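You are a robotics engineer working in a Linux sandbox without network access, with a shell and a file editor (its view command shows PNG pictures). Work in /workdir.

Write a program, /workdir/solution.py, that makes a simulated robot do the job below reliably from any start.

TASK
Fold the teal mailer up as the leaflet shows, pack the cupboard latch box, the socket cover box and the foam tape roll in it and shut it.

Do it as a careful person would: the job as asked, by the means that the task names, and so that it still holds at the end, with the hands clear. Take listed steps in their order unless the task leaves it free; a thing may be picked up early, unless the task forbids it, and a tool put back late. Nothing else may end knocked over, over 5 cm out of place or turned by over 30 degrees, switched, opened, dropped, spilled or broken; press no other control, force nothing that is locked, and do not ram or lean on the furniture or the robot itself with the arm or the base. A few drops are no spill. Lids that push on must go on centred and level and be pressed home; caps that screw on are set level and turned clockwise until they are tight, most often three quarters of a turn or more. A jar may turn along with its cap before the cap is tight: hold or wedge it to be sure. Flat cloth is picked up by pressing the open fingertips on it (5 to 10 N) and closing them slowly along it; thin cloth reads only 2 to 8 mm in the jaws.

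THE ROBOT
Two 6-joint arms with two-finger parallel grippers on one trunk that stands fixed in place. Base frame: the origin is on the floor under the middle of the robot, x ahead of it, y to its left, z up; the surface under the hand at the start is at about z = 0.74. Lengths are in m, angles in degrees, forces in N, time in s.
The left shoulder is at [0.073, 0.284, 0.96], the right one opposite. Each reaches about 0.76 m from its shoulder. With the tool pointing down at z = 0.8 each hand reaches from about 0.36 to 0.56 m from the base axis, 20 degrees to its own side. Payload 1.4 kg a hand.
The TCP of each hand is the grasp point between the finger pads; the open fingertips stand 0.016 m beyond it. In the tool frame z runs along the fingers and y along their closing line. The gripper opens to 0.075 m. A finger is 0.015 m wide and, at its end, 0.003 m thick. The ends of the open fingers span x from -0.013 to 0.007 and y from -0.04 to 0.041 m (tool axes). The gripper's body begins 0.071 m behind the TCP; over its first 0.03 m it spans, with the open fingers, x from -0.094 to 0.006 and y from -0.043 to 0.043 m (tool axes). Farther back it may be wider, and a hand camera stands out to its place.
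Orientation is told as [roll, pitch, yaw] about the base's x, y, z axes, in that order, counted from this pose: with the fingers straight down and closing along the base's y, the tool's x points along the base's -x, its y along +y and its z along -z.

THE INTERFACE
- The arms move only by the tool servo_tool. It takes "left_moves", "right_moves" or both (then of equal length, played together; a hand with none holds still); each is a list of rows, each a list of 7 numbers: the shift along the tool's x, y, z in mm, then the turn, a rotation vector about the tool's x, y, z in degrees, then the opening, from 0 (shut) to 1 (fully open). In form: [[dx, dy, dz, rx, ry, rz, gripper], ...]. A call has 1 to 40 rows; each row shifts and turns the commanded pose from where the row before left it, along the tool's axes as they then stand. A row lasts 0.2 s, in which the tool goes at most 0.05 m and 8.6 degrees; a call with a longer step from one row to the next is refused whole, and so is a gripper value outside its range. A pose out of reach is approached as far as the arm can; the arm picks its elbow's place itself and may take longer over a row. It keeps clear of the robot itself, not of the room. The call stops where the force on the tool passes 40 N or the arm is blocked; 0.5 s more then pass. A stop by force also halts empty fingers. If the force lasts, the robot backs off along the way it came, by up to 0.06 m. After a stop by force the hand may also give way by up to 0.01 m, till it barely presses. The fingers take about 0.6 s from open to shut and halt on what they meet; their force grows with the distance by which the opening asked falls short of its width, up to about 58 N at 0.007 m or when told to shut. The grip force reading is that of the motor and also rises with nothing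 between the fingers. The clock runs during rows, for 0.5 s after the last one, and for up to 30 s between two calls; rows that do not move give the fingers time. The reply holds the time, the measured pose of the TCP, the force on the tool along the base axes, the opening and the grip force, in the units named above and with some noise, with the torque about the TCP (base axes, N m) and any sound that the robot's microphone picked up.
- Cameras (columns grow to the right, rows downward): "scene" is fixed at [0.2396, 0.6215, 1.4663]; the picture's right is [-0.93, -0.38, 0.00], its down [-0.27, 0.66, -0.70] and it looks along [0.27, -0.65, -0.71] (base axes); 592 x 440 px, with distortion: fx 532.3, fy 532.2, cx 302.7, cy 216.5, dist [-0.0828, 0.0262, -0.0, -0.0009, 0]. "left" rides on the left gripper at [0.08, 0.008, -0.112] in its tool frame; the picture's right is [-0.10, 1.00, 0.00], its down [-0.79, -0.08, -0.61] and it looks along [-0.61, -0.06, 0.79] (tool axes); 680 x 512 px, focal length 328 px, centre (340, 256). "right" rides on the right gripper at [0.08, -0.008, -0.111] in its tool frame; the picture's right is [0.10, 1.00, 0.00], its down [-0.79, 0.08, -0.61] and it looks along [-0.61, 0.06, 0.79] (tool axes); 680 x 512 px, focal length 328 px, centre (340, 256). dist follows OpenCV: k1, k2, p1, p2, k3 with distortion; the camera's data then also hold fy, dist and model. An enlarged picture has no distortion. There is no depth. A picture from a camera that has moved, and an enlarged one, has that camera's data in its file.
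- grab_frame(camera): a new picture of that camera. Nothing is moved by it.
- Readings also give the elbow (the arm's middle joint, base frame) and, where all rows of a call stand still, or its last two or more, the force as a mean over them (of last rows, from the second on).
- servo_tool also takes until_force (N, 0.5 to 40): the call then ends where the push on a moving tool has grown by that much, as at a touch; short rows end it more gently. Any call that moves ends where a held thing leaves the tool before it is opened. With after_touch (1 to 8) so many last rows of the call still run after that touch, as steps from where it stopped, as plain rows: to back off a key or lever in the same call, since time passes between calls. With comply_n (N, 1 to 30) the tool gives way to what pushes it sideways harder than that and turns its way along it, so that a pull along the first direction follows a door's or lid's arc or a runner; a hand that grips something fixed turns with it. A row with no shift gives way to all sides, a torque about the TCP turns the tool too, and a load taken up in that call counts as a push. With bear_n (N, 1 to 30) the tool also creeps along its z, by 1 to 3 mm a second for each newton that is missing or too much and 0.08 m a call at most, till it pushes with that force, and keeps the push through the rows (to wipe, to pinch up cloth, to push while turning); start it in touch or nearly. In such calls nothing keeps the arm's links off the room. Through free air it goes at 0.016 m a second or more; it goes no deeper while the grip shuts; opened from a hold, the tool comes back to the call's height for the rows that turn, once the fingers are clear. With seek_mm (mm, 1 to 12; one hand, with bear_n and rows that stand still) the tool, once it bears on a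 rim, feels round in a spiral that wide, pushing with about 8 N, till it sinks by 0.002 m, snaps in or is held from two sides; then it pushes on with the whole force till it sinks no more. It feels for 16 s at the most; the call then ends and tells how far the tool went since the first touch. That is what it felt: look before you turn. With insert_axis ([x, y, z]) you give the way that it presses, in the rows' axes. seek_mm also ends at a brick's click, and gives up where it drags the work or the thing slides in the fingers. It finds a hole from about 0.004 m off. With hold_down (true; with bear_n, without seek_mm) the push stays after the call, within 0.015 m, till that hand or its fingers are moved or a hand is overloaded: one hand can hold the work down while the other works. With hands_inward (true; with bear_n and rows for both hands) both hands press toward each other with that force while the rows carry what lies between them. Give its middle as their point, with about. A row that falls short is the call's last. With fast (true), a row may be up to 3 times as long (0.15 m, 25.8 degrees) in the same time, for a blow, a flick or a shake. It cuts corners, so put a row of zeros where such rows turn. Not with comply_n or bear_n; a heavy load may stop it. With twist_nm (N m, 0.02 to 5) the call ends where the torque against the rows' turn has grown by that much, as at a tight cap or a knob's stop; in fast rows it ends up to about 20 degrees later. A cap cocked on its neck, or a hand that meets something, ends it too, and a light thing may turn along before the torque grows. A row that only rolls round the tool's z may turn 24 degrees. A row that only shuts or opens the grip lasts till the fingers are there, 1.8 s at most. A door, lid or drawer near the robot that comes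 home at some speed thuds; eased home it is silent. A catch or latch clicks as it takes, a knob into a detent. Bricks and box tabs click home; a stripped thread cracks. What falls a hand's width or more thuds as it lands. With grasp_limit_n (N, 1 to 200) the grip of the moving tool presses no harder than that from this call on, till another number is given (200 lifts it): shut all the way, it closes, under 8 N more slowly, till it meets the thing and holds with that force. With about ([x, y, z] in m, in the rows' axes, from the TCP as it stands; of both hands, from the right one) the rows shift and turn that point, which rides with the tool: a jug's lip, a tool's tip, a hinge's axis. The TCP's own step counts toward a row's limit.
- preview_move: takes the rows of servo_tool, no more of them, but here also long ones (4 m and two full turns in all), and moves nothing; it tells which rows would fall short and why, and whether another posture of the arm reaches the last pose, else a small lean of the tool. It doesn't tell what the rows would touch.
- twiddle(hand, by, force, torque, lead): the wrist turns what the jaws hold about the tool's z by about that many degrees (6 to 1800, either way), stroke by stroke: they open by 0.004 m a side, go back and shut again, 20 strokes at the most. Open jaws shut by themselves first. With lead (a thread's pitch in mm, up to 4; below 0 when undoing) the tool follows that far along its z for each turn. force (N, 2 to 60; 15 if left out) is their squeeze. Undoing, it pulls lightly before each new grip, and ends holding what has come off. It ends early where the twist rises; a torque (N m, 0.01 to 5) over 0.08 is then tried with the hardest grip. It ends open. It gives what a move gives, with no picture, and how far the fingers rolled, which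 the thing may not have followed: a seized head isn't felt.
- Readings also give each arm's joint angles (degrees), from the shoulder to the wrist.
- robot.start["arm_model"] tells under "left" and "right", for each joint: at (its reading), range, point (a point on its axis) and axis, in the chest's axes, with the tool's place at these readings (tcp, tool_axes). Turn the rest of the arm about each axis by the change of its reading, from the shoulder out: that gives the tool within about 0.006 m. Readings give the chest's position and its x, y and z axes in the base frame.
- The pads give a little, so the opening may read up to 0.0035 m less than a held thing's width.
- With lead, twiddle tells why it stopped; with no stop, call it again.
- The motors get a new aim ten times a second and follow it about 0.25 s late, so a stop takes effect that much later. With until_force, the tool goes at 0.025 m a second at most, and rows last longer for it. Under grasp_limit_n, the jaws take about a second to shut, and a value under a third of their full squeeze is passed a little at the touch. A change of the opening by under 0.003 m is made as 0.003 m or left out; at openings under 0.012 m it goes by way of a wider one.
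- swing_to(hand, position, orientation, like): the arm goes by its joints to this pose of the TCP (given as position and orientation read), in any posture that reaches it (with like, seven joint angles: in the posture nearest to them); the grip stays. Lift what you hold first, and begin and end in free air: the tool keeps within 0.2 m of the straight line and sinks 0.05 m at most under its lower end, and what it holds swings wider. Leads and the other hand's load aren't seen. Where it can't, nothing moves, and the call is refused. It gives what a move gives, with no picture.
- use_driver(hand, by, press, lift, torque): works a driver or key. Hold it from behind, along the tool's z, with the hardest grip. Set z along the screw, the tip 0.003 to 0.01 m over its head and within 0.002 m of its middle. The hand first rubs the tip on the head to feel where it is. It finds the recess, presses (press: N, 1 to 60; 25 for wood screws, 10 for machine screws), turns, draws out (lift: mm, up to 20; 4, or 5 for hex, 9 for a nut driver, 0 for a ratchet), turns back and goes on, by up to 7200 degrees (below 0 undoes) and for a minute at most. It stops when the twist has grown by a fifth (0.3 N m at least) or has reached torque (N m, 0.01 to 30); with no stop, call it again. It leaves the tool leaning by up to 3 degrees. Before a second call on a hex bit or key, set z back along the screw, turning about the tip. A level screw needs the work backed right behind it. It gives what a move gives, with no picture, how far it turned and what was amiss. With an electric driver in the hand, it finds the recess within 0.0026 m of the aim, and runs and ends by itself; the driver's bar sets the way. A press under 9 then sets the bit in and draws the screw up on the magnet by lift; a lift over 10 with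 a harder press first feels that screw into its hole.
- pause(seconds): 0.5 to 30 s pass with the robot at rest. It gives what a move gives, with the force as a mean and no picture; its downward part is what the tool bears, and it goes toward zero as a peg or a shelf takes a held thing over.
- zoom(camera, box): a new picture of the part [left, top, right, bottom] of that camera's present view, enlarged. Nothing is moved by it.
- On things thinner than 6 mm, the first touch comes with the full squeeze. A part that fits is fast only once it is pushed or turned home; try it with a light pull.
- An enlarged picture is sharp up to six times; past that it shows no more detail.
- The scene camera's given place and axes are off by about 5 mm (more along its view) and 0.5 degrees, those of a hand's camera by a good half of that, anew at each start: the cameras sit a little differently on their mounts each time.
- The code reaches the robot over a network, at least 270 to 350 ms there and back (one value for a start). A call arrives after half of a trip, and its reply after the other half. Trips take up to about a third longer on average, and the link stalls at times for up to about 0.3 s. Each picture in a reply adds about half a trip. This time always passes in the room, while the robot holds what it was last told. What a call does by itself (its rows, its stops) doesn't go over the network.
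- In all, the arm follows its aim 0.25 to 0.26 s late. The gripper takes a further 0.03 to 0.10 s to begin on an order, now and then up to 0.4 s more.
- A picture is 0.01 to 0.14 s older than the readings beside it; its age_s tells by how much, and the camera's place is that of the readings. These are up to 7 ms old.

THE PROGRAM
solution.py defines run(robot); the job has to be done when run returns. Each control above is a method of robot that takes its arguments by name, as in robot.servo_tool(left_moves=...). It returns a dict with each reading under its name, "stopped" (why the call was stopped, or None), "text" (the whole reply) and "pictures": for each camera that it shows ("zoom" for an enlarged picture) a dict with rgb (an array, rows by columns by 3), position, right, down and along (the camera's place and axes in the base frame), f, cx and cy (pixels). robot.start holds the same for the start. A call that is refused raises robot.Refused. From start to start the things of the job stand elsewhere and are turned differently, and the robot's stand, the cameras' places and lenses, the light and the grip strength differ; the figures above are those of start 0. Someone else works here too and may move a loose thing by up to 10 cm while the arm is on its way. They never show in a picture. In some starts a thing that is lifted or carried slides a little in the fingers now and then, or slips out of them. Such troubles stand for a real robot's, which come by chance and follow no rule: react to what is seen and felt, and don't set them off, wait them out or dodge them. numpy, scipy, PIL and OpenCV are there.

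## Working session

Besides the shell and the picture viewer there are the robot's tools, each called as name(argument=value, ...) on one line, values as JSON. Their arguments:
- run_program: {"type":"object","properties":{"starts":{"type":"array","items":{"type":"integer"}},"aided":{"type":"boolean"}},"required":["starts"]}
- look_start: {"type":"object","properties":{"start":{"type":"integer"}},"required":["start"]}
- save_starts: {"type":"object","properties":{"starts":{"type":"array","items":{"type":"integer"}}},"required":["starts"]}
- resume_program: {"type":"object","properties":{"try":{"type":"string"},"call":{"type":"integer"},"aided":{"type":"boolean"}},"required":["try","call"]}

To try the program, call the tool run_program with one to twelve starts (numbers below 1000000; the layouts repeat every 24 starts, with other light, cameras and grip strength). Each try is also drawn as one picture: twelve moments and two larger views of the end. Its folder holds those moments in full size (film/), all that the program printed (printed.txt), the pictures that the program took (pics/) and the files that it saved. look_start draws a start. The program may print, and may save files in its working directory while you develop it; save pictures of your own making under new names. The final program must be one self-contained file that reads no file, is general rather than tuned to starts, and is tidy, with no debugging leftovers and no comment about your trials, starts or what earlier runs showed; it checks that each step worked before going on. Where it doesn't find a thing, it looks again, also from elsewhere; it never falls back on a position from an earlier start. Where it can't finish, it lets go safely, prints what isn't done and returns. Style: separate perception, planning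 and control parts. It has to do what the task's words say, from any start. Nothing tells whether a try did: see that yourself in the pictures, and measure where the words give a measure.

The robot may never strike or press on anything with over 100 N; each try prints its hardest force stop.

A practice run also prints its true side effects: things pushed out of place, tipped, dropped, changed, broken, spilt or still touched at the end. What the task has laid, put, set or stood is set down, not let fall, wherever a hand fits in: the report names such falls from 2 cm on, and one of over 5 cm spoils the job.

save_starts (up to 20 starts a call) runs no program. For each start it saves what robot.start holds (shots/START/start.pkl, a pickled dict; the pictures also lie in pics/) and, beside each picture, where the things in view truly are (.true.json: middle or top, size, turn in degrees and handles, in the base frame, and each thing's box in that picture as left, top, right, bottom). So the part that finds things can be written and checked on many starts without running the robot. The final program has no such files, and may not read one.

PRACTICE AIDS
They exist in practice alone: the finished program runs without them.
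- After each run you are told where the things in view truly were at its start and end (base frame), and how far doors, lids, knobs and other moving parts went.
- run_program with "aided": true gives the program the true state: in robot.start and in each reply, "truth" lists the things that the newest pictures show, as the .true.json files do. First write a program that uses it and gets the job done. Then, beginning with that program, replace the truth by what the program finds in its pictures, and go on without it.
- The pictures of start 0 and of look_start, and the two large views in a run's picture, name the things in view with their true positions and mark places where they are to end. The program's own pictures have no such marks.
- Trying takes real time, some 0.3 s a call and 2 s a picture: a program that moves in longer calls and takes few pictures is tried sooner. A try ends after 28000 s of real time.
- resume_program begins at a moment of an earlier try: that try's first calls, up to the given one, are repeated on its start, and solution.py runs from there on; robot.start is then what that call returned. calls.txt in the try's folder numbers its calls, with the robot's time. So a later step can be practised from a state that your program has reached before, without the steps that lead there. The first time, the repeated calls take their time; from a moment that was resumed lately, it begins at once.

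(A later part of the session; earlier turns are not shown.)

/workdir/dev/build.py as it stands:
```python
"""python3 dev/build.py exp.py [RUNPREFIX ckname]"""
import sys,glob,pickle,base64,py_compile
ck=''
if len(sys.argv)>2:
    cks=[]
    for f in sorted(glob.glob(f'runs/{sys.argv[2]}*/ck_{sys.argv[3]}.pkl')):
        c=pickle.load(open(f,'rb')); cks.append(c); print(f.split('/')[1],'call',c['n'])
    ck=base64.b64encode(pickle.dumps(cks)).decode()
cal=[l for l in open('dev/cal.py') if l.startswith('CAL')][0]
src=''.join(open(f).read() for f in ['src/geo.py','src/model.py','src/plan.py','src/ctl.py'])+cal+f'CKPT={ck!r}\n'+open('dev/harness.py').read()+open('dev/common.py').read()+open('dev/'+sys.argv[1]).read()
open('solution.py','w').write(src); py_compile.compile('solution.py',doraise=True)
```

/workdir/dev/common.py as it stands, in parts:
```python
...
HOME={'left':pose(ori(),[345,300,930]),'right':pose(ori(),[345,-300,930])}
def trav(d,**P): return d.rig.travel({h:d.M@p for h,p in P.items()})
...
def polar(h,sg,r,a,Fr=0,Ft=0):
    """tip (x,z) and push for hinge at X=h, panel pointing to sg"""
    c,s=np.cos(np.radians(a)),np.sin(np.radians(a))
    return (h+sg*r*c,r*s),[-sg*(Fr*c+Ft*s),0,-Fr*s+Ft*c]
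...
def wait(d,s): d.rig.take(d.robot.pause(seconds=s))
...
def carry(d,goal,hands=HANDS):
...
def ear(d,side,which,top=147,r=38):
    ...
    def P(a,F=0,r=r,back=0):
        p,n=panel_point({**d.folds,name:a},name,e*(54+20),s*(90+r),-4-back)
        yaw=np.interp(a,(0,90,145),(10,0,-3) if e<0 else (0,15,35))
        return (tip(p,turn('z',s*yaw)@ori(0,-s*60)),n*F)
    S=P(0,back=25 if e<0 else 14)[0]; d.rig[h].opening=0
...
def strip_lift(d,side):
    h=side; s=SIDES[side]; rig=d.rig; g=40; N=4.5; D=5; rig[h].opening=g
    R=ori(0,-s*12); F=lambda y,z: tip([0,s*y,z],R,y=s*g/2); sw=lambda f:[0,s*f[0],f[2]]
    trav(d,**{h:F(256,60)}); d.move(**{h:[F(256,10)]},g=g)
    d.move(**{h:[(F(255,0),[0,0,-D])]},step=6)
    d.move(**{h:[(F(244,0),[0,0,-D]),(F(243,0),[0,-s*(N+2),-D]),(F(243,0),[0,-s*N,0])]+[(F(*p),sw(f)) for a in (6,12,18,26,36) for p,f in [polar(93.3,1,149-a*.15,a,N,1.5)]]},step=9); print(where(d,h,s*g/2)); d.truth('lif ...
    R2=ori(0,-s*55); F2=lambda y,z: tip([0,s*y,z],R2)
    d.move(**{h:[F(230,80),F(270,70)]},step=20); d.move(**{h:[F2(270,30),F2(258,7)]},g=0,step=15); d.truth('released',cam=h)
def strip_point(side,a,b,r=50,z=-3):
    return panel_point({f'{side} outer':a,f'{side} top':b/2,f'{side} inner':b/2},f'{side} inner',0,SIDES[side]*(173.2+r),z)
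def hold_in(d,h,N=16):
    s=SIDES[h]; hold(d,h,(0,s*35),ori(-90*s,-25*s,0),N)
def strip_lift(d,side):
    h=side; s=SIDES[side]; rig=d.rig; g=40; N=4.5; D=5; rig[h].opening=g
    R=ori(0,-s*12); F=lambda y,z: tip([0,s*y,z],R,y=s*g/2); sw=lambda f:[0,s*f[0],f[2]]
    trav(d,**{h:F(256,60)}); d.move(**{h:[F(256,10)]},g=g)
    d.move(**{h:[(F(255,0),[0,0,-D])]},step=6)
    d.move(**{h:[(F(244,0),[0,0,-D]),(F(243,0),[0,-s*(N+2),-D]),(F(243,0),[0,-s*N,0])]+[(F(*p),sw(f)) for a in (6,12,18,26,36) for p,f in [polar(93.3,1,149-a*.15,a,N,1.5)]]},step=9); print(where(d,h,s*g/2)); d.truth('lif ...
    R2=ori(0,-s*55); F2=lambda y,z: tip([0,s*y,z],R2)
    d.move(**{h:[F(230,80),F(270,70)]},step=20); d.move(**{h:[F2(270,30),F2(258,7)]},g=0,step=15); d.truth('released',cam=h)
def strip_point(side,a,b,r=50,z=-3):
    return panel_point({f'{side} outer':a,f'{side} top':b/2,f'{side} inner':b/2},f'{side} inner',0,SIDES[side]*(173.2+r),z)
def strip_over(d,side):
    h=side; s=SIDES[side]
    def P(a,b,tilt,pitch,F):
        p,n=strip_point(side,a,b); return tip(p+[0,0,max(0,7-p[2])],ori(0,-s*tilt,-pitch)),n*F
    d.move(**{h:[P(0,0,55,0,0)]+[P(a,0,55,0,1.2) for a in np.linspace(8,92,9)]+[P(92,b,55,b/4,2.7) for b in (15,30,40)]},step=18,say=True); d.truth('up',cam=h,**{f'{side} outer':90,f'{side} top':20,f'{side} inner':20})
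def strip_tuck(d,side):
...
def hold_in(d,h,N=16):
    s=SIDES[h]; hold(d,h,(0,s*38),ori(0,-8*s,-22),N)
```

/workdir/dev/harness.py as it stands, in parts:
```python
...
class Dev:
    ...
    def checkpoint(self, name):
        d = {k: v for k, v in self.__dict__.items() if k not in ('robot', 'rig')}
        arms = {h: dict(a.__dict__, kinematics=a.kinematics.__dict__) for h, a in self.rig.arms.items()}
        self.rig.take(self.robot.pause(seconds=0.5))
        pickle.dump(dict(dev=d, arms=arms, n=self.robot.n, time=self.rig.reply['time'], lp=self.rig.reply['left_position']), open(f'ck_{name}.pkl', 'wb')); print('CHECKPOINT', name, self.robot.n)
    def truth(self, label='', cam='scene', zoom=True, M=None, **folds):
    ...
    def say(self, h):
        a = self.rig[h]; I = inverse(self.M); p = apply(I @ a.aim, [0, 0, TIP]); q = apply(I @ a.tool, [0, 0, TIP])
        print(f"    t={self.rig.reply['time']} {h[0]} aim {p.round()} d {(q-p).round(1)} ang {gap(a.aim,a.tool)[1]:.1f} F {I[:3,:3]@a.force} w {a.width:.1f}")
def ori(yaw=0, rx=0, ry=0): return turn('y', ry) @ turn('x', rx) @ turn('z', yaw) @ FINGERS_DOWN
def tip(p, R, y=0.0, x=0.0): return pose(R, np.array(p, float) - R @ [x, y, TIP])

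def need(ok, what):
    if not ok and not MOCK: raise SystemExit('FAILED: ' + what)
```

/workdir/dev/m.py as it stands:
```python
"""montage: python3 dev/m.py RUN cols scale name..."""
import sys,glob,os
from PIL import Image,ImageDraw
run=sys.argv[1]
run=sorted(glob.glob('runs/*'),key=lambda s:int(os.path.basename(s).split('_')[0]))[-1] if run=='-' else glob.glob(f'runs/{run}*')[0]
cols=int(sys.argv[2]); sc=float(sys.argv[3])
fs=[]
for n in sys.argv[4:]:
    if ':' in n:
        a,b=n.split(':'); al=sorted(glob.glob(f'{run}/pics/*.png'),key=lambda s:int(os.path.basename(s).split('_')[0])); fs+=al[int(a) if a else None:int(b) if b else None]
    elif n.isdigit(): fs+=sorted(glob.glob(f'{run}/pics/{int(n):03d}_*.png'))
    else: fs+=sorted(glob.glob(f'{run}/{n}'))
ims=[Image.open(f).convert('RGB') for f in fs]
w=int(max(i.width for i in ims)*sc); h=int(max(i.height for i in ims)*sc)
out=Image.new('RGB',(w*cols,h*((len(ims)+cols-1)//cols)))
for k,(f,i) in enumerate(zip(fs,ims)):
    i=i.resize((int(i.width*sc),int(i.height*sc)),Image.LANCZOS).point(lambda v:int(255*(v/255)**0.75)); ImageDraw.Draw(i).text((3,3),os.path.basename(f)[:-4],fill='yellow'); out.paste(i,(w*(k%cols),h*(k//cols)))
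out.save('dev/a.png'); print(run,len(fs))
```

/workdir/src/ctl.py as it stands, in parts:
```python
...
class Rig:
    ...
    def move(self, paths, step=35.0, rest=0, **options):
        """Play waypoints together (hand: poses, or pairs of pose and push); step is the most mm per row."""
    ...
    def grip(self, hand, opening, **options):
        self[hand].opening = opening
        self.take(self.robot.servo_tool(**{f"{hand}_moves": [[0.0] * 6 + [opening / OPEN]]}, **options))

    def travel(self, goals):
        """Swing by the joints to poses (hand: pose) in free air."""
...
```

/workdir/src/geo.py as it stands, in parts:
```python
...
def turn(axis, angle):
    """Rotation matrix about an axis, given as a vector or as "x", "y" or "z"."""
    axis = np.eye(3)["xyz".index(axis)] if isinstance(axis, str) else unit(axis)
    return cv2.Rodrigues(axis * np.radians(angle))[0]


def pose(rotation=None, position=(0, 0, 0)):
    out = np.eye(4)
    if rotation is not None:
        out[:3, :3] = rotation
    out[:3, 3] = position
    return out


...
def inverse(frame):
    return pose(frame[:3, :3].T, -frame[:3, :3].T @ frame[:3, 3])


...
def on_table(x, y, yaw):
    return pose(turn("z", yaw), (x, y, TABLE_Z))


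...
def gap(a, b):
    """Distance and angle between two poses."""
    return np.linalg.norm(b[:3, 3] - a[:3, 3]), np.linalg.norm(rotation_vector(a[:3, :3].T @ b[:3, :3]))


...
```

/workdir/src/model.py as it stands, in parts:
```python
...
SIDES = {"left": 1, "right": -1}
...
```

View /workdir/dev/a.png

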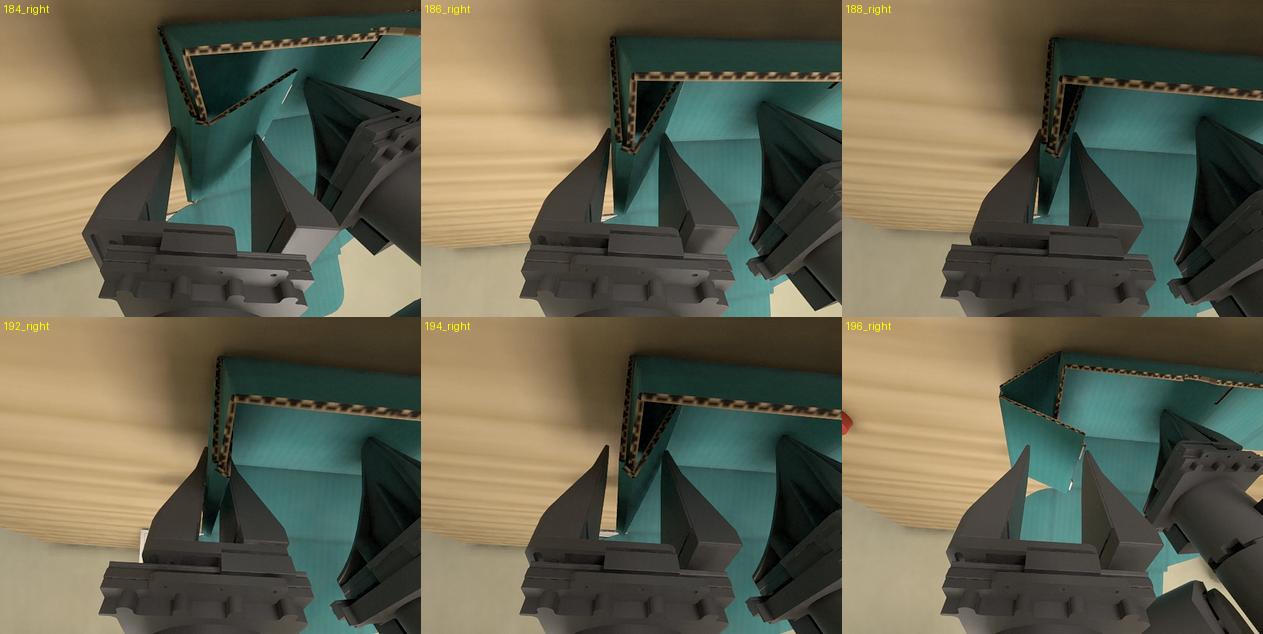

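```bash
cd /workdir; python3 - <<'E'
s=open('dev/common.py').read()
i=s.index('def hold_in'); j=s.index('def strip_over',i)
s=s[:i]+s[j:]
open('dev/common.py','w').write(s)
E
grep -n '^def' dev/common.py | tail -7; grep -n -o 'front=1[2-9][0-9].\{0,40\}\|back=1[2-9][0-9].\{0,40\}' runs/0[23]*/printed.txt | head -30; grep -B2 -A3 'front=13[2-9]\|front=1[4-9]' runs/02[1-9]*/printed.txt | cut -c1-200 | head -50
```

```text
61:def carry(d,goal,hands=HANDS):
76:def ear(d,side,which,top=147,r=38):
86:def strip_lift(d,side):
94:def strip_point(side,a,b,r=50,z=-3):
96:def strip_over(d,side):
101:def strip_tuck(d,side):
113:def hold_in(d,h,N=16):
runs/030_start10/printed.txt:10:front=132
runs/030_start10/printed.txt:12:front=132
runs/030_start10/printed.txt:13:front=132
runs/030_start10/printed.txt:15:front=140 LFE=-10 RFE=-10
runs/030_start10/printed.txt:17:front=145 LFE=-21 RFE=-21
runs/031_start10/printed.txt:1:front=124
runs/031_start10/printed.txt:3:front=125
runs/031_start10/printed.txt:5:front=125
runs/031_start10/printed.txt:7:front=125
runs/031_start10/printed.txt:9:front=126
runs/031_start10/printed.txt:11:front=126
runs/032_start10/printed.txt:5:front=132
runs/034_start10/printed.txt:16:front=123 lid=4
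runs/034_start10/printed.txt:17:back=133 flap=-1 front=134 lid=4
runs/022_start10/printed.txt-  [] [417. -17.] 93.3  front=3
runs/022_start10/printed.txt-[-121.2   41.8   18.3]
runs/022_start10/printed.txt:  [] [417. -17.] 93.3  front=14
--
runs/027_start10/printed.txt-18 [-120.3   41.2   11.7] [-12.4  -0.3  -2.5]  [] [417. -15.] 92.9  front=8
runs/027_start10/printed.txt-24 [-119.8   41.6   14.7] [-12.9  -0.   -1.7]  [] [417. -15.] 92.9  front=11
runs/027_start10/printed.txt:32 [-118.1   41.9   20.1] [-14.2   7.4  -1.2]  [] [417. -15.] 92.9  front=15
--
runs/028_start10/printed.txt-10 [-117.7   42.4    9. ] [-12.1  -0.7  -3.3]  [] [417. -15.] 92.9  front=6
runs/028_start10/printed.txt-18 [-118.    41.7   18.2] [-15.1   2.2  -4.1]  [] [417. -14.] 92.9  front=13
runs/028_start10/printed.txt:25 [-117.9   41.7   24. ] [-11.5   0.4  -1.2]  [] [417. -14.] 92.9  front=18
runs/028_start10/printed.txt-    t=115.2 r aim [-92.  40.  40.] d [44.1  1.8  6.5] ang 8.7 F [-2.3  7.7 -0.2] w 40.0
runs/028_start10/printed.txt-32 [-66.7  41.2  39.6] [-2.3  7.7 -0.2]  [] [417. -14.] 92.9  front=4
runs/028_start10/printed.txt-    t=117.0 r aim [-87.  40.  48.] d [47.7 -5.3  8.9] ang 10.3 F [-1.8  4.6 -1.7] w 40.0
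--
runs/029_start10/printed.txt-10 [-119.1   39.4   10.6] [-12.8  -9.5  -4. ]  [] [417. -17.] 93.3  front=7
runs/029_start10/printed.txt:18 [-117.6   39.8   19.4] [-17.9   5.6  -1.6]  [] [417. -17.] 93.3  front=14
runs/029_start10/printed.txt:24 [-115.7   40.    25. ] [-19.6   4.2   1.4]  [] [417. -17.] 93.3  front=19
runs/029_start10/printed.txt-30 [-113.2   40.1   31.4] [-17.7   2.1   1.9]  [] [417. -17.] 93.3  front=25
runs/029_start10/printed.txt-36 [-111.3   40.1   35. ] [-17.1  -0.5   2.5]  [] [417. -17.] 93.3  front=28
runs/029_start10/printed.txt-  [released] [417. -17.] 93.3  front=9
```

```bash
cd /workdir; cut -c1-170 runs/030_start10/printed.txt | sed -n 4,24p; grep -A14 '^def run' runs/030_start10/solution.py | cut -c1-260
```

```text
  off [-93.5  25.6  42.6] 47 [ 0.3 -0.4  1.3]  [] [417. -17.] 93.3  front=62
to 108 [-33.2  25.7  57.8] 110 [-3.8  3.   2.6]  [] [417. -17.] 93.3  front=112
waited [-32.3  25.5  57.9] 111 [-2.6  1.5  1.6]  [] [417. -17.] 93.3  front=112
  off [-93.9  25.5  42. ] 46 [0.3 1.  2.1]  [] [417. -17.] 93.3  front=64
to 108 [-33.3  26.1  57.6] 110 [-2.7  8.   2.3]  [] [417. -17.] 93.3  front=112
  off [-93.7  24.2  43.8] 48 [ 0.6 -4.  -0.6]  [] [417. -17.] 93.3  front=64
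to 130 [-15.   26.6  46.3] 130 [-4.4  2.2  3.6]  [] [417. -17.] 93.3  front=132
  off [-95.3  26.4  42.3] 46 [ 1.  -1.5  2.6]  [] [417. -17.] 93.3  front=72
to 130 [-14.   27.3  47.4] 130 [-4.1  7.7  2.3]  [] [417. -17.] 93.3  front=132
waited [-13.5  27.1  47.2] 131 [-1.9  1.5  2.9]  [] [417. -17.] 93.3  front=132
  off [-93.9  24.6  42.9] 47 [ 1.1  1.6 -0.2]  [] [417. -17.] 93.3  front=79
to 150 [-7.1 27.5 41. ] 139 [-5.3  1.8  7.9]  [] [417. -17.] 93.3  front=140 LFE=-10 RFE=-10
  off [-94.1  24.2  44.1] 48 [ 2.2  0.6 -0.4]  [] [417. -17.] 93.3  front=81 LFE=-1 RFE=-1
to 165 [-5.3 27.2 36.4] 143 [-7.9  2.2 11.6]  [] [417. -17.] 93.3  front=145 LFE=-21 RFE=-21
  off [-93.6  25.2  43.9] 48 [ 0.4 -0.   1.2]  [] [417. -17.] 93.3  front=84 LFE=-9 RFE=-9
def run(robot):
    d=Dev(robot); rig=d.rig
    H=ori(-90,-15,30); hold(d,'left',(40,20),H,16)
    R2=ori(-90,0,-35); F2=lambda x,z: tip([x,25,z],R2); rig['right'].opening=0
    trav(d,right=F2(-120,70)); d.move(right=F2(-105,35))
    def sweep(a0,a1,Ft): d.move(right=[(F2(*p),f) for b in np.linspace(a0,a1,int(abs(a1-a0)/12)+2) for p,f in [polar(-54,-1,58,b,0,Ft)]],step=12)
    def say(l): q=where(d,'right'); print(l,q,round(np.degrees(np.arctan2(q[2],-54-q[0]))),force(d,'right'),end=''); d.truth('',zoom=False)
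    for a,wait in ((90,0),(108,0),(108,30),(108,0),(130,0),(130,30),(150,0),(165,0)):
        sweep(50,a,3); say(f'to {a}')
        if wait: rig.take(d.robot.pause(seconds=wait)); say('waited')
        sweep(a,45,0); say('  off')
```

```bash
cd /workdir; cat >> dev/common.py <<'E'
def overfold(d,which,top=152):
    W={'right':(-54,-1,ori(-90,0,-70)),'left':(54,1,ori(-90,0,70))}; h='right' if which=='front' else 'left'; o='left' if h=='right' else 'right'
    def P(h,a,Ft=0,r=58,down=0):
        x0,sg,R=W[h]; p,f=polar(x0,sg,r,a,0,Ft); return tip([p[0],10,p[1]],R),np.array(f)+[0,0,-down]
    d.move(**{k:[P(k,a,min(3.5,(a-60)*.07)) for a in (70,85,100,115,128)] for k in W},step=10)
    d.move(**{h:[P(h,128,2,down=3)],o:[P(o,a,0,r) for a,r in ((110,58),(90,50),(70,40),(45,40))]},step=12)
    for a in (140,top): 
        d.move(**{h:[P(h,a,2,down=5+(a-128)*.25)]},step=5,say=True,rest=2); M=d.M; d.truth(which,**{which:a}); d.M=M
    wait(d,8); d.say(h)
    d.move(**{h:[P(h,130,1)]+[P(h,a) for a in (110,90,70)],o:[P(o,45,0,40),P(o,60,0,50)]},step=12); d.truth('over',cam=h,**{which:90})
E
cat > dev/e1.py <<'E'
def run(robot):
    d=Dev(robot); rig=d.rig
    overfold(d,'back'); overfold(d,'front'); wait(d,10); d.truth('',cam='right'); d.checkpoint('walls')
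E
python3 dev/build.py e1.py 034 walls; python3 dev/mock.py 034 walls | grep '??\|rror\|snap'
```

```text
034_start10 call 87
  snap back {'l': {'back': 0}, 'r': {}}
  snap back {'l': {'back': 0}, 'r': {'flap': 2}}
   ?? t=232 {'lbodyz': -26}
  snap over {'l': {}, 'r': {}}
  snap front {'l': {}, 'r': {'front': 0}}
  snap front {'l': {}, 'r': {'front': 0}}
   ?? t=244 {'rbodyz': -20}
  snap over {'l': {}, 'r': {}}
  snap  {'l': {}, 'r': {}}
```

resume_program(try="034_start10", call=87, aided=true)

```text
start 10: the program ran to its end; ended at 280 s after 21 calls; force stops 0; side effects: kit mailer back is still touched; picture: runs/040_start10/film.png
truly, at the start (base frame, m): teal mailer middle [0.379, -0.05, 0.741], turned -86.0 degrees; cupboard latch box middle [0.507, 0.376, 0.749], turned -176.0 degrees; teal mailer inside top [0.382, -0.049, 0.743], turned -86.0 degrees; socket cover box middle [0.301, -0.363, 0.748], turned 26.0 degrees; foam tape roll middle [0.462, -0.394, 0.748], turned 134.0 degrees; teal mailer left front ear middle [0.281, 0.057, 0.741], turned to -0.0 degrees (shut 90.0, open 0.0); teal mailer right inner wall middle [0.394, -0.258, 0.741], turned to 0.0 degrees (shut 90.0, open 0.0); teal mailer right wall top middle [0.391, -0.219, 0.741], turned to 0.0 degrees (shut 90.0, open 0.0); teal mailer front wall middle [0.289, -0.056, 0.741], turned to -0.0 degrees (shut 90.0, open 0.0); teal mailer right outer wall middle [0.388, -0.179, 0.741], turned to -0.0 degrees (shut 90.0, open 0.0); teal mailer left outer wall middle [0.369, 0.08, 0.741], turned to -0.0 degrees (shut 90.0, open 0.0); teal mailer right front ear middle [0.298, -0.17, 0.741], turned to -0.0 degrees (shut 90.0, open 0.0); teal mailer left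 wall top middle [0.366, 0.12, 0.741], turned to 0.0 degrees (shut 90.0, open 0.0); teal mailer left inner wall middle [0.363, 0.159, 0.741], turned to 0.0 degrees (shut 90.0, open 0.0); teal mailer right back ear middle [0.476, -0.157, 0.741], turned to 0.0 degrees (shut 90.0, open 0.0); teal mailer left back ear middle [0.459, 0.071, 0.741], turned to 0.0 degrees (shut 90.0, open 0.0)
truly, at the end (base frame, m): teal mailer middle [0.415, -0.016, 0.741], turned 1.0 degrees; cupboard latch box middle [0.507, 0.376, 0.749], turned -176.0 degrees; teal mailer inside top [0.415, -0.012, 0.743], turned 1.0 degrees; socket cover box middle [0.301, -0.363, 0.748], turned 26.0 degrees; foam tape roll middle [0.462, -0.395, 0.748], turned 133.0 degrees; teal mailer back wall middle [0.414, 0.04, 0.778], turned to 88.3 degrees (shut 90.0, open 0.0); teal mailer front wall middle [0.416, -0.073, 0.778], turned to 84.5 degrees (shut 90.0, open 0.0); teal mailer lid middle [0.414, 0.037, 0.867], turned to 5.5 degrees (shut 90.0, open 0.0); teal mailer left back ear middle [0.3, 0.039, 0.777], turned to -3.5 degrees (shut 90.0, open 0.0); teal mailer left front ear middle [0.302, -0.075, 0.776], turned to -1.0 degrees (shut 90.0, open 0.0); teal mailer right back ear middle [0.528, 0.043, 0.777], turned to -3.5 degrees (shut 90.0, open 0.0); teal mailer left lid wing middle [0.305, 0.035, 0.866], turned to 0.0 degrees (shut 90.0, open 0.0); teal mailer right front ear middle [0.53, -0.071, 0.776], turned to -1.0 degrees (shut 90.0, open 0.0); teal mailer right lid wing middle [0.523, 0.039, 0.866], turned to 0.0 degrees (shut 90.0, open 0.0); teal mailer left outer wall middle [0.285, -0.018, 0.742], turned to 0.0 degrees (shut 90.0, open 0.0); teal mailer right outer wall middle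 [0.545, -0.013, 0.741], turned to -0.0 degrees (shut 90.0, open 0.0)
truly, parts that move: teal mailer left front ear turns from 90 (shut) to 0 (open) degrees: -0 at the start, -11.6 to -0 on the way, -1 at the end; teal mailer right inner wall turns from 90 (shut) to 0 (open) degrees: 0 at the start, 0 to 0 on the way, 0 at the end; teal mailer right wall top turns from 90 (shut) to 0 (open) degrees: 0 at the start, 0 to 0 on the way, 0 at the end; teal mailer front wall turns from 90 (shut) to 0 (open) degrees: -0 at the start, -0 to 142.1 on the way, 84.5 at the end; teal mailer right outer wall turns from 90 (shut) to 0 (open) degrees: -0 at the start, -0 to 0.4 on the way, -0 at the end; teal mailer left outer wall turns from 90 (shut) to 0 (open) degrees: -0 at the start, -0 to 0.4 on the way, 0 at the end; teal mailer right front ear turns from 90 (shut) to 0 (open) degrees: -0 at the start, -1 to -0 on the way, -1 at the end; teal mailer left wall top turns from 90 (shut) to 0 (open) degrees: 0 at the start, 0 to 0 on the way, 0 at the end
    t=227.3 l aim [10. 10. 37.] d [ 5.7  0.4 -4.1] ang 1.6 F [ 2.6  1.8 10.5] w 0.0
  [back] [417. -21.] 92.9  back=138 flap=-1 front=80 LBE=-5 lid=6 RBE=-5
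    t=229.7 l aim [ 3. 10. 27.] d [ 5.9 -0.7 -2.1] ang 1.0 F [ 3.7 -0.5 13. ] w 0.0
  [back] [419. -31.] 92.9  back=142 flap=-1 front=79 LBE=-11 lid=6 RBE=-11
    t=239.1 l aim [ 3. 10. 27.] d [ 5.2 -0.8 -3.2] ang 0.9 F [ 3.3 -1.  14. ] w 0.0
  [over] [416. -36.] 92.2  back=85 flap=-1 front=80 LBE=-4 lid=6 RBE=-4
    t=250.7 r aim [-10.  10.  37.] d [-5.   0.2 -4.3] ang 2.0 F [-3.4  0.9  8.8] w 0.0
  [front] [416. -31.] 91.8  back=83 flap=-1 front=139 LBE=-4 LFE=-5 lid=6 RBE=-4
    t=253.1 r aim [-3. 10. 27.] d [-6.1 -1.1 -2.1] ang 1.7 F [-3.7  2.3 14.4] w 0.0
  [front] [418. -20.] 90.0  back=80 flap=-1 front=141 LBE=-4 LFE=-10 lid=6 RBE=-4
    t=262.4 r aim [-3. 10. 27.] d [-5.8 -1.1 -2.4] ang 1.7 F [-3.1  1.9 13.7] w 0.0
  [over] [415. -15.] 91.1  back=88 front=85 LBE=-4 LFE=-1 lid=6 RBE=-4 RFE=-1
  [] [415. -16.] 91.1  back=88 front=84 LBE=-4 LFE=-1 lid=6 RBE=-4 RFE=-1
CHECKPOINT walls 108
```

```bash
cd /workdir; python3 - <<'E'
s=open('dev/common.py').read()
s=s.replace("return (tip(p,turn('z',s*yaw)@ori(0,-s*60)),n*F)","p[2]=np.interp(a,(60,147),(19,10)); return (tip(p,turn('z',s*yaw)@ori(0,-s*60)),n*F)")
s=s.replace("def ear(d,side,which,top=147,r=38):","def ear(d,side,which,top=145,r=40):")
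s=s.replace("g=40; N=4.5; D=5","g=40; N=6; D=5")
open('dev/common.py','w').write(s)
E
cat > dev/e1.py <<'E'
def run(robot):
    d=Dev(robot); rig=d.rig
    d.move(left=[tip([130,10,45],ori(-90,0,70)),tip([170,10,70],ori(-90,0,60)),tip([230,10,120],ori(-90,0,30))],right=[tip([-120,10,60],ori(-90,0,-70)),tip([-130,10,90],ori(-90,0,-45)),tip([-110,10,140],ori(-90,0,-10))]); rig.travel({'left':HOME['left']}); d.truth('',cam='right')
    carry(d,on_table(400,0,0),('right',)); rig.travel({'right':HOME['right']}); d.checkpoint('away')
    hold_in(d,'left'); trav(d,right=tip([-60,-200,70],ori(0,60)))
    ear(d,'right','front'); ear(d,'right','back'); d.checkpoint('rears')
    strip_lift(d,'right'); strip_over(d,'right'); d.checkpoint('up'); strip_tuck(d,'right'); d.checkpoint('rolled')
E
python3 dev/build.py e1.py 040 walls; python3 dev/mock.py 040 walls | grep '??\|rror'
```

```text
040_start10 call 108
   ?? t=292 {'rJ6': 6}
   ?? t=293 {'rJ6': 6}
   ?? t=295 {'rJ6': 6}
   ?? t=372 {'arms': 160}
   ?? t=374 {'arms': 148}
   ?? t=375 {'arms': 148}
   ?? t=376 {'arms': 148}
   ?? t=378 {'arms': 151}
```

resume_program(try="040_start10", call=108, aided=true)

```text
start 10: the program ran to its end; ended at 432 s after 64 calls; force stops 0; side effects: kit mailer is still touched; kit mailer right inner is still touched; picture: runs/041_start10/film.png
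truly, at the start (base frame, m): teal mailer middle [0.379, -0.05, 0.741], turned -86.0 degrees; cupboard latch box middle [0.507, 0.376, 0.749], turned -176.0 degrees; teal mailer inside top [0.382, -0.049, 0.743], turned -86.0 degrees; socket cover box middle [0.301, -0.363, 0.748], turned 26.0 degrees; foam tape roll middle [0.462, -0.394, 0.748], turned 134.0 degrees; teal mailer left front ear middle [0.281, 0.057, 0.741], turned to -0.0 degrees (shut 90.0, open 0.0); teal mailer right inner wall middle [0.394, -0.258, 0.741], turned to 0.0 degrees (shut 90.0, open 0.0); teal mailer right wall top middle [0.391, -0.219, 0.741], turned to 0.0 degrees (shut 90.0, open 0.0); teal mailer front wall middle [0.289, -0.056, 0.741], turned to -0.0 degrees (shut 90.0, open 0.0); teal mailer right outer wall middle [0.388, -0.179, 0.741], turned to -0.0 degrees (shut 90.0, open 0.0); teal mailer left outer wall middle [0.369, 0.08, 0.741], turned to -0.0 degrees (shut 90.0, open 0.0); teal mailer right front ear middle [0.298, -0.17, 0.741], turned to -0.0 degrees (shut 90.0, open 0.0); teal mailer left wall top middle [0.366, 0.12, 0.741], turned to 0.0 degrees (shut 90.0, open 0.0); teal mailer left inner wall middle [0.363, 0.159, 0.741], turned to 0.0 degrees (shut 90.0, open 0.0); teal mailer right back ear middle [0.476, -0.157, 0.741], turned to 0.0 degrees (shut 90.0, open 0.0); teal mailer left back ear middle [0.459, 0.071, 0.741], turned to 0.0 degrees (shut 90.0, open 0.0)
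truly, at the end (base frame, m): teal mailer middle [0.406, 0.0, 0.741], turned -90.0 degrees; cupboard latch box middle [0.507, 0.376, 0.749], turned -176.0 degrees; teal mailer inside top [0.41, 0.0, 0.743], turned -90.0 degrees; foam tape roll middle [0.462, -0.395, 0.748], turned 133.0 degrees; teal mailer right inner wall middle [0.406, -0.108, 0.847], turned to 1.6 degrees (shut 90.0, open 0.0); teal mailer right wall top middle [0.406, -0.123, 0.811], turned to 46.9 degrees (shut 90.0, open 0.0); teal mailer front wall middle [0.338, 0.0, 0.775], turned to 67.9 degrees (shut 90.0, open 0.0); teal mailer right front ear middle [0.361, -0.094, 0.783], turned to 81.2 degrees (shut 90.0, open 0.0); teal mailer back wall middle [0.477, 0.0, 0.774], turned to 62.5 degrees (shut 90.0, open 0.0); teal mailer left outer wall middle [0.405, 0.13, 0.742], turned to 0.1 degrees (shut 90.0, open 0.0); teal mailer right outer wall middle [0.406, -0.109, 0.775], turned to 64.8 degrees (shut 90.0, open 0.0); teal mailer left front ear middle [0.338, 0.114, 0.774], turned to -0.9 degrees (shut 90.0, open 0.0); teal mailer left back ear middle [0.477, 0.114, 0.772], turned to -3.4 degrees (shut 90.0, open 0.0); teal mailer right back ear middle [0.455, -0.089, 0.784], turned to 92.3 degrees (shut 90.0, open 0.0); teal mailer left wall top middle [0.405, 0.17, 0.742], turned to -0.1 degrees (shut 90.0, open 0.0); teal mailer right lid wing middle [0.513, -0.109, 0.854], turned to 0.0 degrees (shut 90.0, open 0.0)
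truly, parts that move: teal mailer left front ear turns from 90 (shut) to 0 (open) degrees: -0 at the start, -11.6 to -0 on the way, -0.9 at the end; teal mailer right inner wall turns from 90 (shut) to 0 (open) degrees: 0 at the start, -9.6 to 10.5 on the way, 1.6 at the end; teal mailer right wall top turns from 90 (shut) to 0 (open) degrees: 0 at the start, 0 to 76.9 on the way, 46.9 at the end; teal mailer front wall turns from 90 (shut) to 0 (open) degrees: -0 at the start, -0 to 142.1 on the way, 67.9 at the end; teal mailer right outer wall turns from 90 (shut) to 0 (open) degrees: -0 at the start, -0 to 109.3 on the way, 64.8 at the end; teal mailer left outer wall turns from 90 (shut) to 0 (open) degrees: -0 at the start, -0 to 0.4 on the way, 0.1 at the end; teal mailer right front ear turns from 90 (shut) to 0 (open) degrees: -0 at the start, -1 to 142.2 on the way, 81.2 at the end; teal mailer left wall top turns from 90 (shut) to 0 (open) degrees: 0 at the start, -0.1 to 0 on the way, -0.1 at the end
.0  back=83 flap=-1 front=84 LBE=-4 LFE=-1 lid=6 RBE=-4 RFE=-1
  wanted [403.8  -4. ] 22.77915256763502
carry right 21
w 2.7
  [carried] [403.  -2.] 0.0  back=81 flap=-1 front=84 LFE=-1 lid=6 RBE=-4 RFE=-1
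  wanted [400.   0.] -1.3714418797680415e-15
CHECKPOINT away 127
    t=342.7 r aim [-29. -60.  10.] d [ 19.5 -16.    5. ] ang 3.9 F [ -2.4 -10.8   6.2] w 0.0
  [held] [403.  -1.] 0.5  back=76 front=81 LBE=-4 LFE=-1 RBE=-11 RFE=108
  [right front ear] [403.  -1.] 0.5  back=75 front=81 LBE=-4 LFE=-1 lid=6 RBE=-4 RFE=63
    t=362.4 r aim [ 33. -60.  10.] d [5.5 0.7 7.8] ang 1.6 F [-2.8  0.  -2.6] w 0.0
  [held] [403.  -1.] 0.5  back=72 front=81 LBE=-4 LFE=-1 lid=6 RBE=155 RFE=63
  [right back ear] [403.  -1.] 0.5  back=72 front=81 LBE=-4 LFE=-1 RBE=92 RFE=63
CHECKPOINT rears 144
[   0.1 -188.6   80.5]
  [lifted] [403.  -1.] 0.5  back=72 front=81 LBE=-4 LFE=-1 RBE=92 RFE=63 RI=-1 RT=10
  [released] [403.  -1.] 0.5  back=72 front=81 LBE=-4 LFE=-1 lid=6 RBE=92 RFE=63 RI=-1 RT=10
    t=396.9 r aim [ -0. -58. 121.] d [-2.2  2.8  0.9] ang 1.0 F [ 4.3 -1.1  0.1] w 0.0
  [up] [404.   0.] 0.7  back=72 front=70 LBE=-4 LFE=-1 RBE=92 RFE=90 RI=10 RO=90 RT=31
CHECKPOINT up 155
    t=403.9 r aim [ -0. -68.  63.] d [ 6.3 20.7 34.8] ang 7.5 F [-3.2 -1.6 14.3] w 69.3
  [tuck] [404.   0.] 0.7  back=69 front=66 LBE=-3 LFE=-1 lid=5 RBE=141 RFE=132 RO=103 RT=33
    t=406.1 r aim [  0. -70.  45.] d [ 7.1 32.  44.9] ang 9.1 F [-7.7 -1.8 15.8] w 68.8
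  [tuck] [404.   0.] 0.7  back=64 front=62 LBE=-3 LFE=-1 lid=5 RBE=147 RFE=141 RO=108 RT=39
     ~ 408.8 the left forearm leant on something, up to 10 N
    t=408.8 r aim [ -0. -78.  31.] d [ 7.3 43.3 56. ] ang 12.6 F [-8.1 -4.4 20.9] w 68.5
  [tuck] [404.   0.] 0.5  back=60 front=60 LBE=-3 LFE=-1 lid=5 RBE=145 RFE=141 RI=-2 RO=109 RT=43
     ~ 411.0 the left forearm leant on something, up to 12 N
    t=411.0 r aim [  0. -87.  24.] d [ 8.2 41.2 58. ] ang 10.6 F [-12.5  -3.7  24.4] w 66.8
  [tuck] [405.   0.] 0.0  back=59 front=59 LBE=-3 LFE=-1 lid=5 RBE=106 RFE=106 RI=-8 RO=97 RT=71
     ~ 417.4 the left forearm leant on something, up to 5 N
    t=417.4 r aim [  0. -87.  24.] d [ 8.7 40.3 58. ] ang 10.2 F [-10.8  -2.2  25.3] w 66.5
  [squeezed] [406.   0.] 0.0  back=59 front=59 LBE=-3 LFE=-1 lid=5 RBE=105 RFE=105 RI=-9 RO=95 RT=75
  [open] [406.   0.] 0.0  back=59 front=59 LBE=-3 LFE=-1 lid=5 RBE=103 RFE=103 RI=-10 RO=94 RT=77
  [out] [406.   0.] 0.0  back=62 front=68 LBE=-3 LFE=-1 RBE=92 RFE=81 RI=2 RO=65 RT=47
CHECKPOINT rolled 172
```

```bash
cd /workdir; python3 dev/m.py 041 3 0.62 -14:-11; sed -n 94,116p dev/common.py | cut -c1-150
```

```text
runs/041_start10 3
def strip_point(side,a,b,r=50,z=-3):
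    return panel_point({f'{side} outer':a,f'{side} top':b/2,f'{side} inner':b/2},f'{side} inner',0,SIDES[side]*(173.2+r),z)
def strip_over(d,side):
    h=side; s=SIDES[side]
    def P(a,b,tilt,pitch,F):
        p,n=strip_point(side,a,b); return tip(p+[0,0,max(0,7-p[2])],ori(0,-s*tilt,-pitch)),n*F
    d.move(**{h:[P(0,0,55,0,0)]+[P(a,0,55,0,1.2) for a in np.linspace(8,92,9)]+[P(92,b,55,b/4,2.7) for b in (15,30,40)]},step=18,say=True); d.truth('u
def strip_tuck(d,side):
    h=side; s=SIDES[side]; M=d.M
    def P(b,g=None,F=2.7):
        roll=np.interp(b,(40,90,120,150,175),(52,28,16,8,0)); R=turn('x',-s*roll)@ori(0,0,-np.interp(b,(40,90),(10,22)))
        p,n=strip_point(side,91,b,r=np.interp(b,(40,90),(45,50)),z=0)
        if g is None: g=min(75,(94.8+np.interp(b,(90,130,170,180),(4,2,0,-5))-s*p[1])/np.cos(np.radians(roll)))
        return tip(p,R,y=-s*g/2),n*F*[0,b<100,1],g
    d.move(**{h:[P(40,g) for g in (10,25,40,55,70)]},step=8,rest=1,grasp_limit_n=20)
    for bb in ((55,70,80,90),(100,110,120),(130,140,150),(160,170,180)):
        d.move(**{h:[P(b) for b in bb]},step=6,say=True,rest=1); d.truth(f'tuck',cam=h,**{f'{side} top':bb[-1]/2,f'{side} inner':bb[-1]/2}); need(gap(
    d.rig.grip(h,0); d.say(h); wait(d,2); d.truth('squeezed',cam=h); d.rig.grip(h,40); d.truth('open',cam=h)
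    A=inverse(d.M)@d.rig[h].aim; d.move(**{h:[A@pose(None,[0,0,-90])]},step=15); d.truth('out',cam=h)
def hold_in(d,h,N=16):
    s=SIDES[h]; hold(d,h,(0,s*38),ori(0,-8*s,-22),N)
def overfold(d,which,top=152):
    W={'right':(-54,-1,ori(-90,0,-70)),'left':(54,1,ori(-90,0,70))}; h='right' if which=='front' else 'left'; o='left' if h=='right' else 'right'
```

View /workdir/dev/a.png

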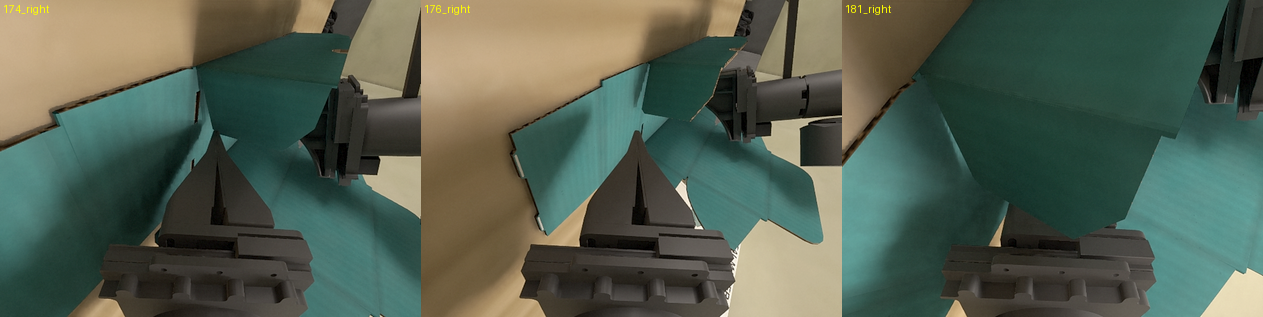

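```bash
cd /workdir; python3 - <<'E'
s=open('dev/common.py').read()
s=s.replace("p[2]=np.interp(a,(60,147),(19,10));","p[2]=np.interp(a,(60,147),(28,21));")
a=s.index('def strip_over'); b=s.index('def hold_in')
s=s[:a]+'''def strip_over(d,side):
    h=side; s=SIDES[side]
    def P(a,tilt,F,g=0):
        p,n=strip_point(side,a,0,r=45); return tip(p+[0,0,max(0,7-p[2])],ori(0,-s*tilt),y=-s*g/2),n*F,g
    d.move(**{h:[P(0,55,0)]+[P(a,55,1.2) for a in np.linspace(8,50,5)]+[P(60,53,1.2,20),P(70,50,1.2,45),P(80,47,1.2,65),P(88,45,1.2,75)]},step=18,say=True); d.truth('up',cam=h,**{f'{side} outer':90})
def strip_tuck(d,side):
    h=side; s=SIDES[side]; M=d.M
    def P(b,F=3.3):
        roll=np.interp(b,(0,40,90,120,150,175),(45,42,32,18,8,0)); R=turn('x',-s*roll)@ori(0,0,-np.interp(b,(0,90),(0,22)))
        p,n=strip_point(side,91,b,r=np.interp(b,(0,100,150),(44,44,50)),z=-1)
        g=min(75,(94.8+np.interp(b,(70,100,130,170,180),(15,5,2,0,-5))-s*p[1])/np.cos(np.radians(roll)))
        return tip(p,R,y=-s*g/2),n*F*[0,b<100,1],g
    for bb in ((0,20,40,55),(70,80,90),(100,110,120),(130,140,150),(160,170,180)):
        d.move(**{h:[P(b) for b in bb]},step=7,say=True,rest=1); d.truth(f'tuck',cam=h,**{f'{side} top':bb[-1]/2,f'{side} inner':bb[-1]/2}); need(gap(M,d.M)[0]<10 and gap(d.rig[h].aim,d.rig[h].tool)[0]<25,'slid'); d.M=M
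    d.rig.grip(h,0,grasp_limit_n=25); wait(d,2); d.say(h); d.truth('squeezed',cam=h); d.checkpoint('squeezed')
def strip_leave(d,side):
    h=side; d.rig.grip(h,40); d.truth('open',cam=h)
    A=inverse(d.M)@d.rig[h].aim; d.move(**{h:[A@pose(None,[0,0,-90])]},step=15); d.truth('out',cam=h)
def straighten(d,side):
    h=side; s=SIDES[side]
    for e,R,x in ((-1,turn('z',s*12)@ori(0,-s*65),-65),(1,turn('z',-s*10)@ori(0,-s*72),59)):
        F=lambda dx,y,f=0:(tip([x+e*dx,s*y,42],R),[-e*f,0,0])
        d.move(**{h:[F(32,135),F(32,84)]},step=25); d.move(**{h:[F(0,84,2)]},step=7,say=True,rest=2); d.truth('straight',cam=h)
        d.move(**{h:[F(20,84),F(20,135)]},step=12)
    d.truth('straightened',cam=h)
'''+s[b:]
open('dev/common.py','w').write(s)
E
cat > dev/e1.py <<'E'
def run(robot):
    d=Dev(robot); rig=d.rig
    hold_in(d,'left'); trav(d,right=tip([-60,-200,70],ori(0,60)))
    ear(d,'right','front'); ear(d,'right','back'); d.checkpoint('rears'); straighten(d,'right'); d.checkpoint('straight')
    strip_lift(d,'right'); strip_over(d,'right'); d.checkpoint('up'); strip_tuck(d,'right'); strip_leave(d,'right'); d.checkpoint('rolled')
E
python3 dev/build.py e1.py 041 away; python3 dev/mock.py 041 away | grep '??\|rror\|straight'; grep -c 'def strip_tuck' dev/common.py
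```

```text
041_start10 call 127
   ?? t=357 {'rxmin': 177}
   ?? t=360 {'rxmin': 185}
  snap straight {'l': {'base': 0, 'lid': 11, 'LW': 10}, 'r': {'front': 0, 'RFE': 0}}
1Traceback (most recent call last):
  File "/workdir/dev/mock.py", line 64, in <module>
    m=Mock(st,ck); G['SNAP']=m.snap; os.chdir('/tmp'); G['run'](m); os.chdir('/workdir')
                                                       ~~~~~~~~^^^
  File "<string>", line 635, in run
  File "<string>", line 617, in straighten
  File "<string>", line 487, in move
  File "<string>", line 393, in move
  File "<string>", line 355, in row_to
RuntimeError: IK short right 61 [ -0.  88.  29.  87.  21. -29.] at [ 497. -152.  787.]
```

resume_program(try="041_start10", call=127, aided=true)

```text
start 10: the program crashed; ended at 384 s after 21 calls; force stops 0; side effects: kit mailer is still touched; picture: runs/042_start10/film.png
truly, at the start (base frame, m): teal mailer middle [0.379, -0.05, 0.741], turned -86.0 degrees; cupboard latch box middle [0.507, 0.376, 0.749], turned -176.0 degrees; teal mailer inside top [0.382, -0.049, 0.743], turned -86.0 degrees; socket cover box middle [0.301, -0.363, 0.748], turned 26.0 degrees; foam tape roll middle [0.462, -0.394, 0.748], turned 134.0 degrees; teal mailer left front ear middle [0.281, 0.057, 0.741], turned to -0.0 degrees (shut 90.0, open 0.0); teal mailer right inner wall middle [0.394, -0.258, 0.741], turned to 0.0 degrees (shut 90.0, open 0.0); teal mailer right wall top middle [0.391, -0.219, 0.741], turned to 0.0 degrees (shut 90.0, open 0.0); teal mailer front wall middle [0.289, -0.056, 0.741], turned to -0.0 degrees (shut 90.0, open 0.0); teal mailer right outer wall middle [0.388, -0.179, 0.741], turned to -0.0 degrees (shut 90.0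, open 0.0); teal mailer left outer wall middle [0.369, 0.08, 0.741], turned to -0.0 degrees (shut 90.0, open 0.0); teal mailer right front ear middle [0.298, -0.17, 0.741], turned to -0.0 degrees (shut 90.0, open 0.0); teal mailer left wall top middle [0.366, 0.12, 0.741], turned to 0.0 degrees (shut 90.0, open 0.0); teal mailer left inner wall middle [0.363, 0.159, 0.741], turned to 0.0 degrees (shut 90.0, open 0.0); teal mailer right back ear middle [0.476, -0.157, 0.741], turned to 0.0 degrees (shut 90.0, open 0.0); teal mailer left back ear middle [0.459, 0.071, 0.741], turned to 0.0 degrees (shut 90.0, open 0.0)
truly, at the end (base frame, m): teal mailer middle [0.405, 0.0, 0.741], turned -88.0 degrees; cupboard latch box middle [0.507, 0.376, 0.749], turned -176.0 degrees; teal mailer inside top [0.409, 0.0, 0.743], turned -88.0 degrees; foam tape roll middle [0.462, -0.395, 0.748], turned 133.0 degrees; teal mailer front wall middle [0.348, -0.002, 0.778], turned to 84.8 degrees (shut 90.0, open 0.0); teal mailer right front ear middle [0.373, -0.1, 0.778], turned to 67.0 degrees (shut 90.0, open 0.0); teal mailer back wall middle [0.474, 0.002, 0.775], turned to 66.3 degrees (shut 90.0, open 0.0); teal mailer left front ear middle [0.344, 0.112, 0.776], turned to -1.0 degrees (shut 90.0, open 0.0); teal mailer left outer wall middle [0.401, 0.13, 0.742], turned to 0.1 degrees (shut 90.0, open 0.0); teal mailer right outer wall middle [0.409, -0.13, 0.741], turned to 0.0 degrees (shut 90.0, open 0.0); teal mailer right wall top middle [0.41, -0.17, 0.742], turned to 0.0 degrees (shut 90.0, open 0.0); teal mailer left back ear middle [0.471, 0.116, 0.773], turned to -3.5 degrees (shut 90.0, open 0.0); teal mailer right inner wall middle [0.411, -0.209, 0.742],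 turned to -0.0 degrees (shut 90.0, open 0.0); teal mailer left wall top middle [0.4, 0.17, 0.742], turned to -0.1 degrees (shut 90.0, open 0.0); teal mailer right back ear middle [0.454, -0.09, 0.783], turned to 86.5 degrees (shut 90.0, open 0.0); teal mailer lid middle [0.505, 0.003, 0.858], turned to 5.4 degrees (shut 90.0, open 0.0)
truly, parts that move: teal mailer left front ear turns from 90 (shut) to 0 (open) degrees: -0 at the start, -1 to -0 on the way, -1 at the end; teal mailer right inner wall turns from 90 (shut) to 0 (open) degrees: 0 at the start, 0 to 0 on the way, -0 at the end; teal mailer right wall top turns from 90 (shut) to 0 (open) degrees: 0 at the start, 0 to 0 on the way, 0 at the end; teal mailer front wall turns from 90 (shut) to 0 (open) degrees: -0 at the start, -0 to 92.8 on the way, 84.8 at the end; teal mailer right outer wall turns from 90 (shut) to 0 (open) degrees: -0 at the start, -0 to 0.3 on the way, 0 at the end; teal mailer left outer wall turns from 90 (shut) to 0 (open) degrees: -0 at the start, -0 to 0.1 on the way, 0.1 at the end; teal mailer right front ear turns from 90 (shut) to 0 (open) degrees: -0 at the start, -1 to 114.4 on the way, 67 at the end; teal mailer left wall top turns from 90 (shut) to 0 (open) degrees: 0 at the start, -0.1 to 0 on the way, -0.1 at the end
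    t=343.2 r aim [-29. -60.  21.] d [ 12.6 -13.6   4.2] ang 3.0 F [  6.6 -11.   -0.4] w 0.0
  [held] [405.   0.] 1.1  back=80 front=78 LBE=-4 LFE=-1 RBE=-5 RFE=114 RW=1
  [right front ear] [405.   0.] 1.8  back=79 front=78 LBE=-4 LFE=-1 lid=5 RBE=-4 RFE=67
    t=362.7 r aim [ 31. -60.  21.] d [7.1 0.7 9.5] ang 1.8 F [-2.3 -0.5 -1.7] w 0.0
  [held] [405.   0.] 1.8  back=66 front=78 LBE=-4 LFE=-1 lid=5 RBE=146 RFE=67 RW=1
  [right back ear] [405.   0.] 1.8  back=66 front=78 LBE=-4 LFE=-1 RBE=86 RFE=67 RW=1
CHECKPOINT rears 144
    t=380.8 r aim [-65. -84.  42.] d [ 2.3 -0.9  4.5] ang 0.7 F [-2.3 -0.4  2.6] w 0.0
  [straight] [405.   0.] 1.8  back=66 front=93 LBE=-4 LFE=-1 lid=5 RBE=86 RFE=67
Traceback (most recent call last):
  File "solution.py", line 635, in run
    ear(d,'right','front'); ear(d,'right','back'); d.checkpoint('rears'); straighten(d,'right'); d.checkpoint('straight')
                                                                          ~~~~~~~~~~^^^^^^^^^^^
  File "solution.py", line 617, in straighten
    d.move(**{h:[F(32,135),F(32,84)]},step=25); d.move(**{h:[F(0,84,2)]},step=7,say=True,rest=2); d.truth('straight',cam=h)
    ~~~~~~^^^^^^^^^^^^^^^^^^^^^^^^^^^^^^^^^^^^
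  File "solution.py", line 487, in move
    ok = self.rig.move(P, **k)
  File "solution.py", line 393, in move
    rows[hand].append(self[hand].row_to(between(a, b, share), f + share * (g - f)))
                      ~~~~~~~~~~~~~~~~~^^^^^^^^^^^^^^^^^^^^^^^^^^^^^^^^^^^^^^^^^^^
  File "solution.py", line 355, in row_to
    if miss > 8: raise RuntimeError(f'IK short {self.hand} {miss:.0f} {angles.round()} at {goal[:3,3].round()}')
                 ^^^^^^^^^^^^^^^^^^^^^^^^^^^^^^^^^^^^^^^^^^^^^^^^^^^^^^^^^^^^^^^^^^^^^^^^^^^^^^^^^^^^^^^^^^^^^^^
RuntimeError: IK short right 38 [  1. 101.   2.  88.  21. -32.] at [ 503. -147.  787.]
```

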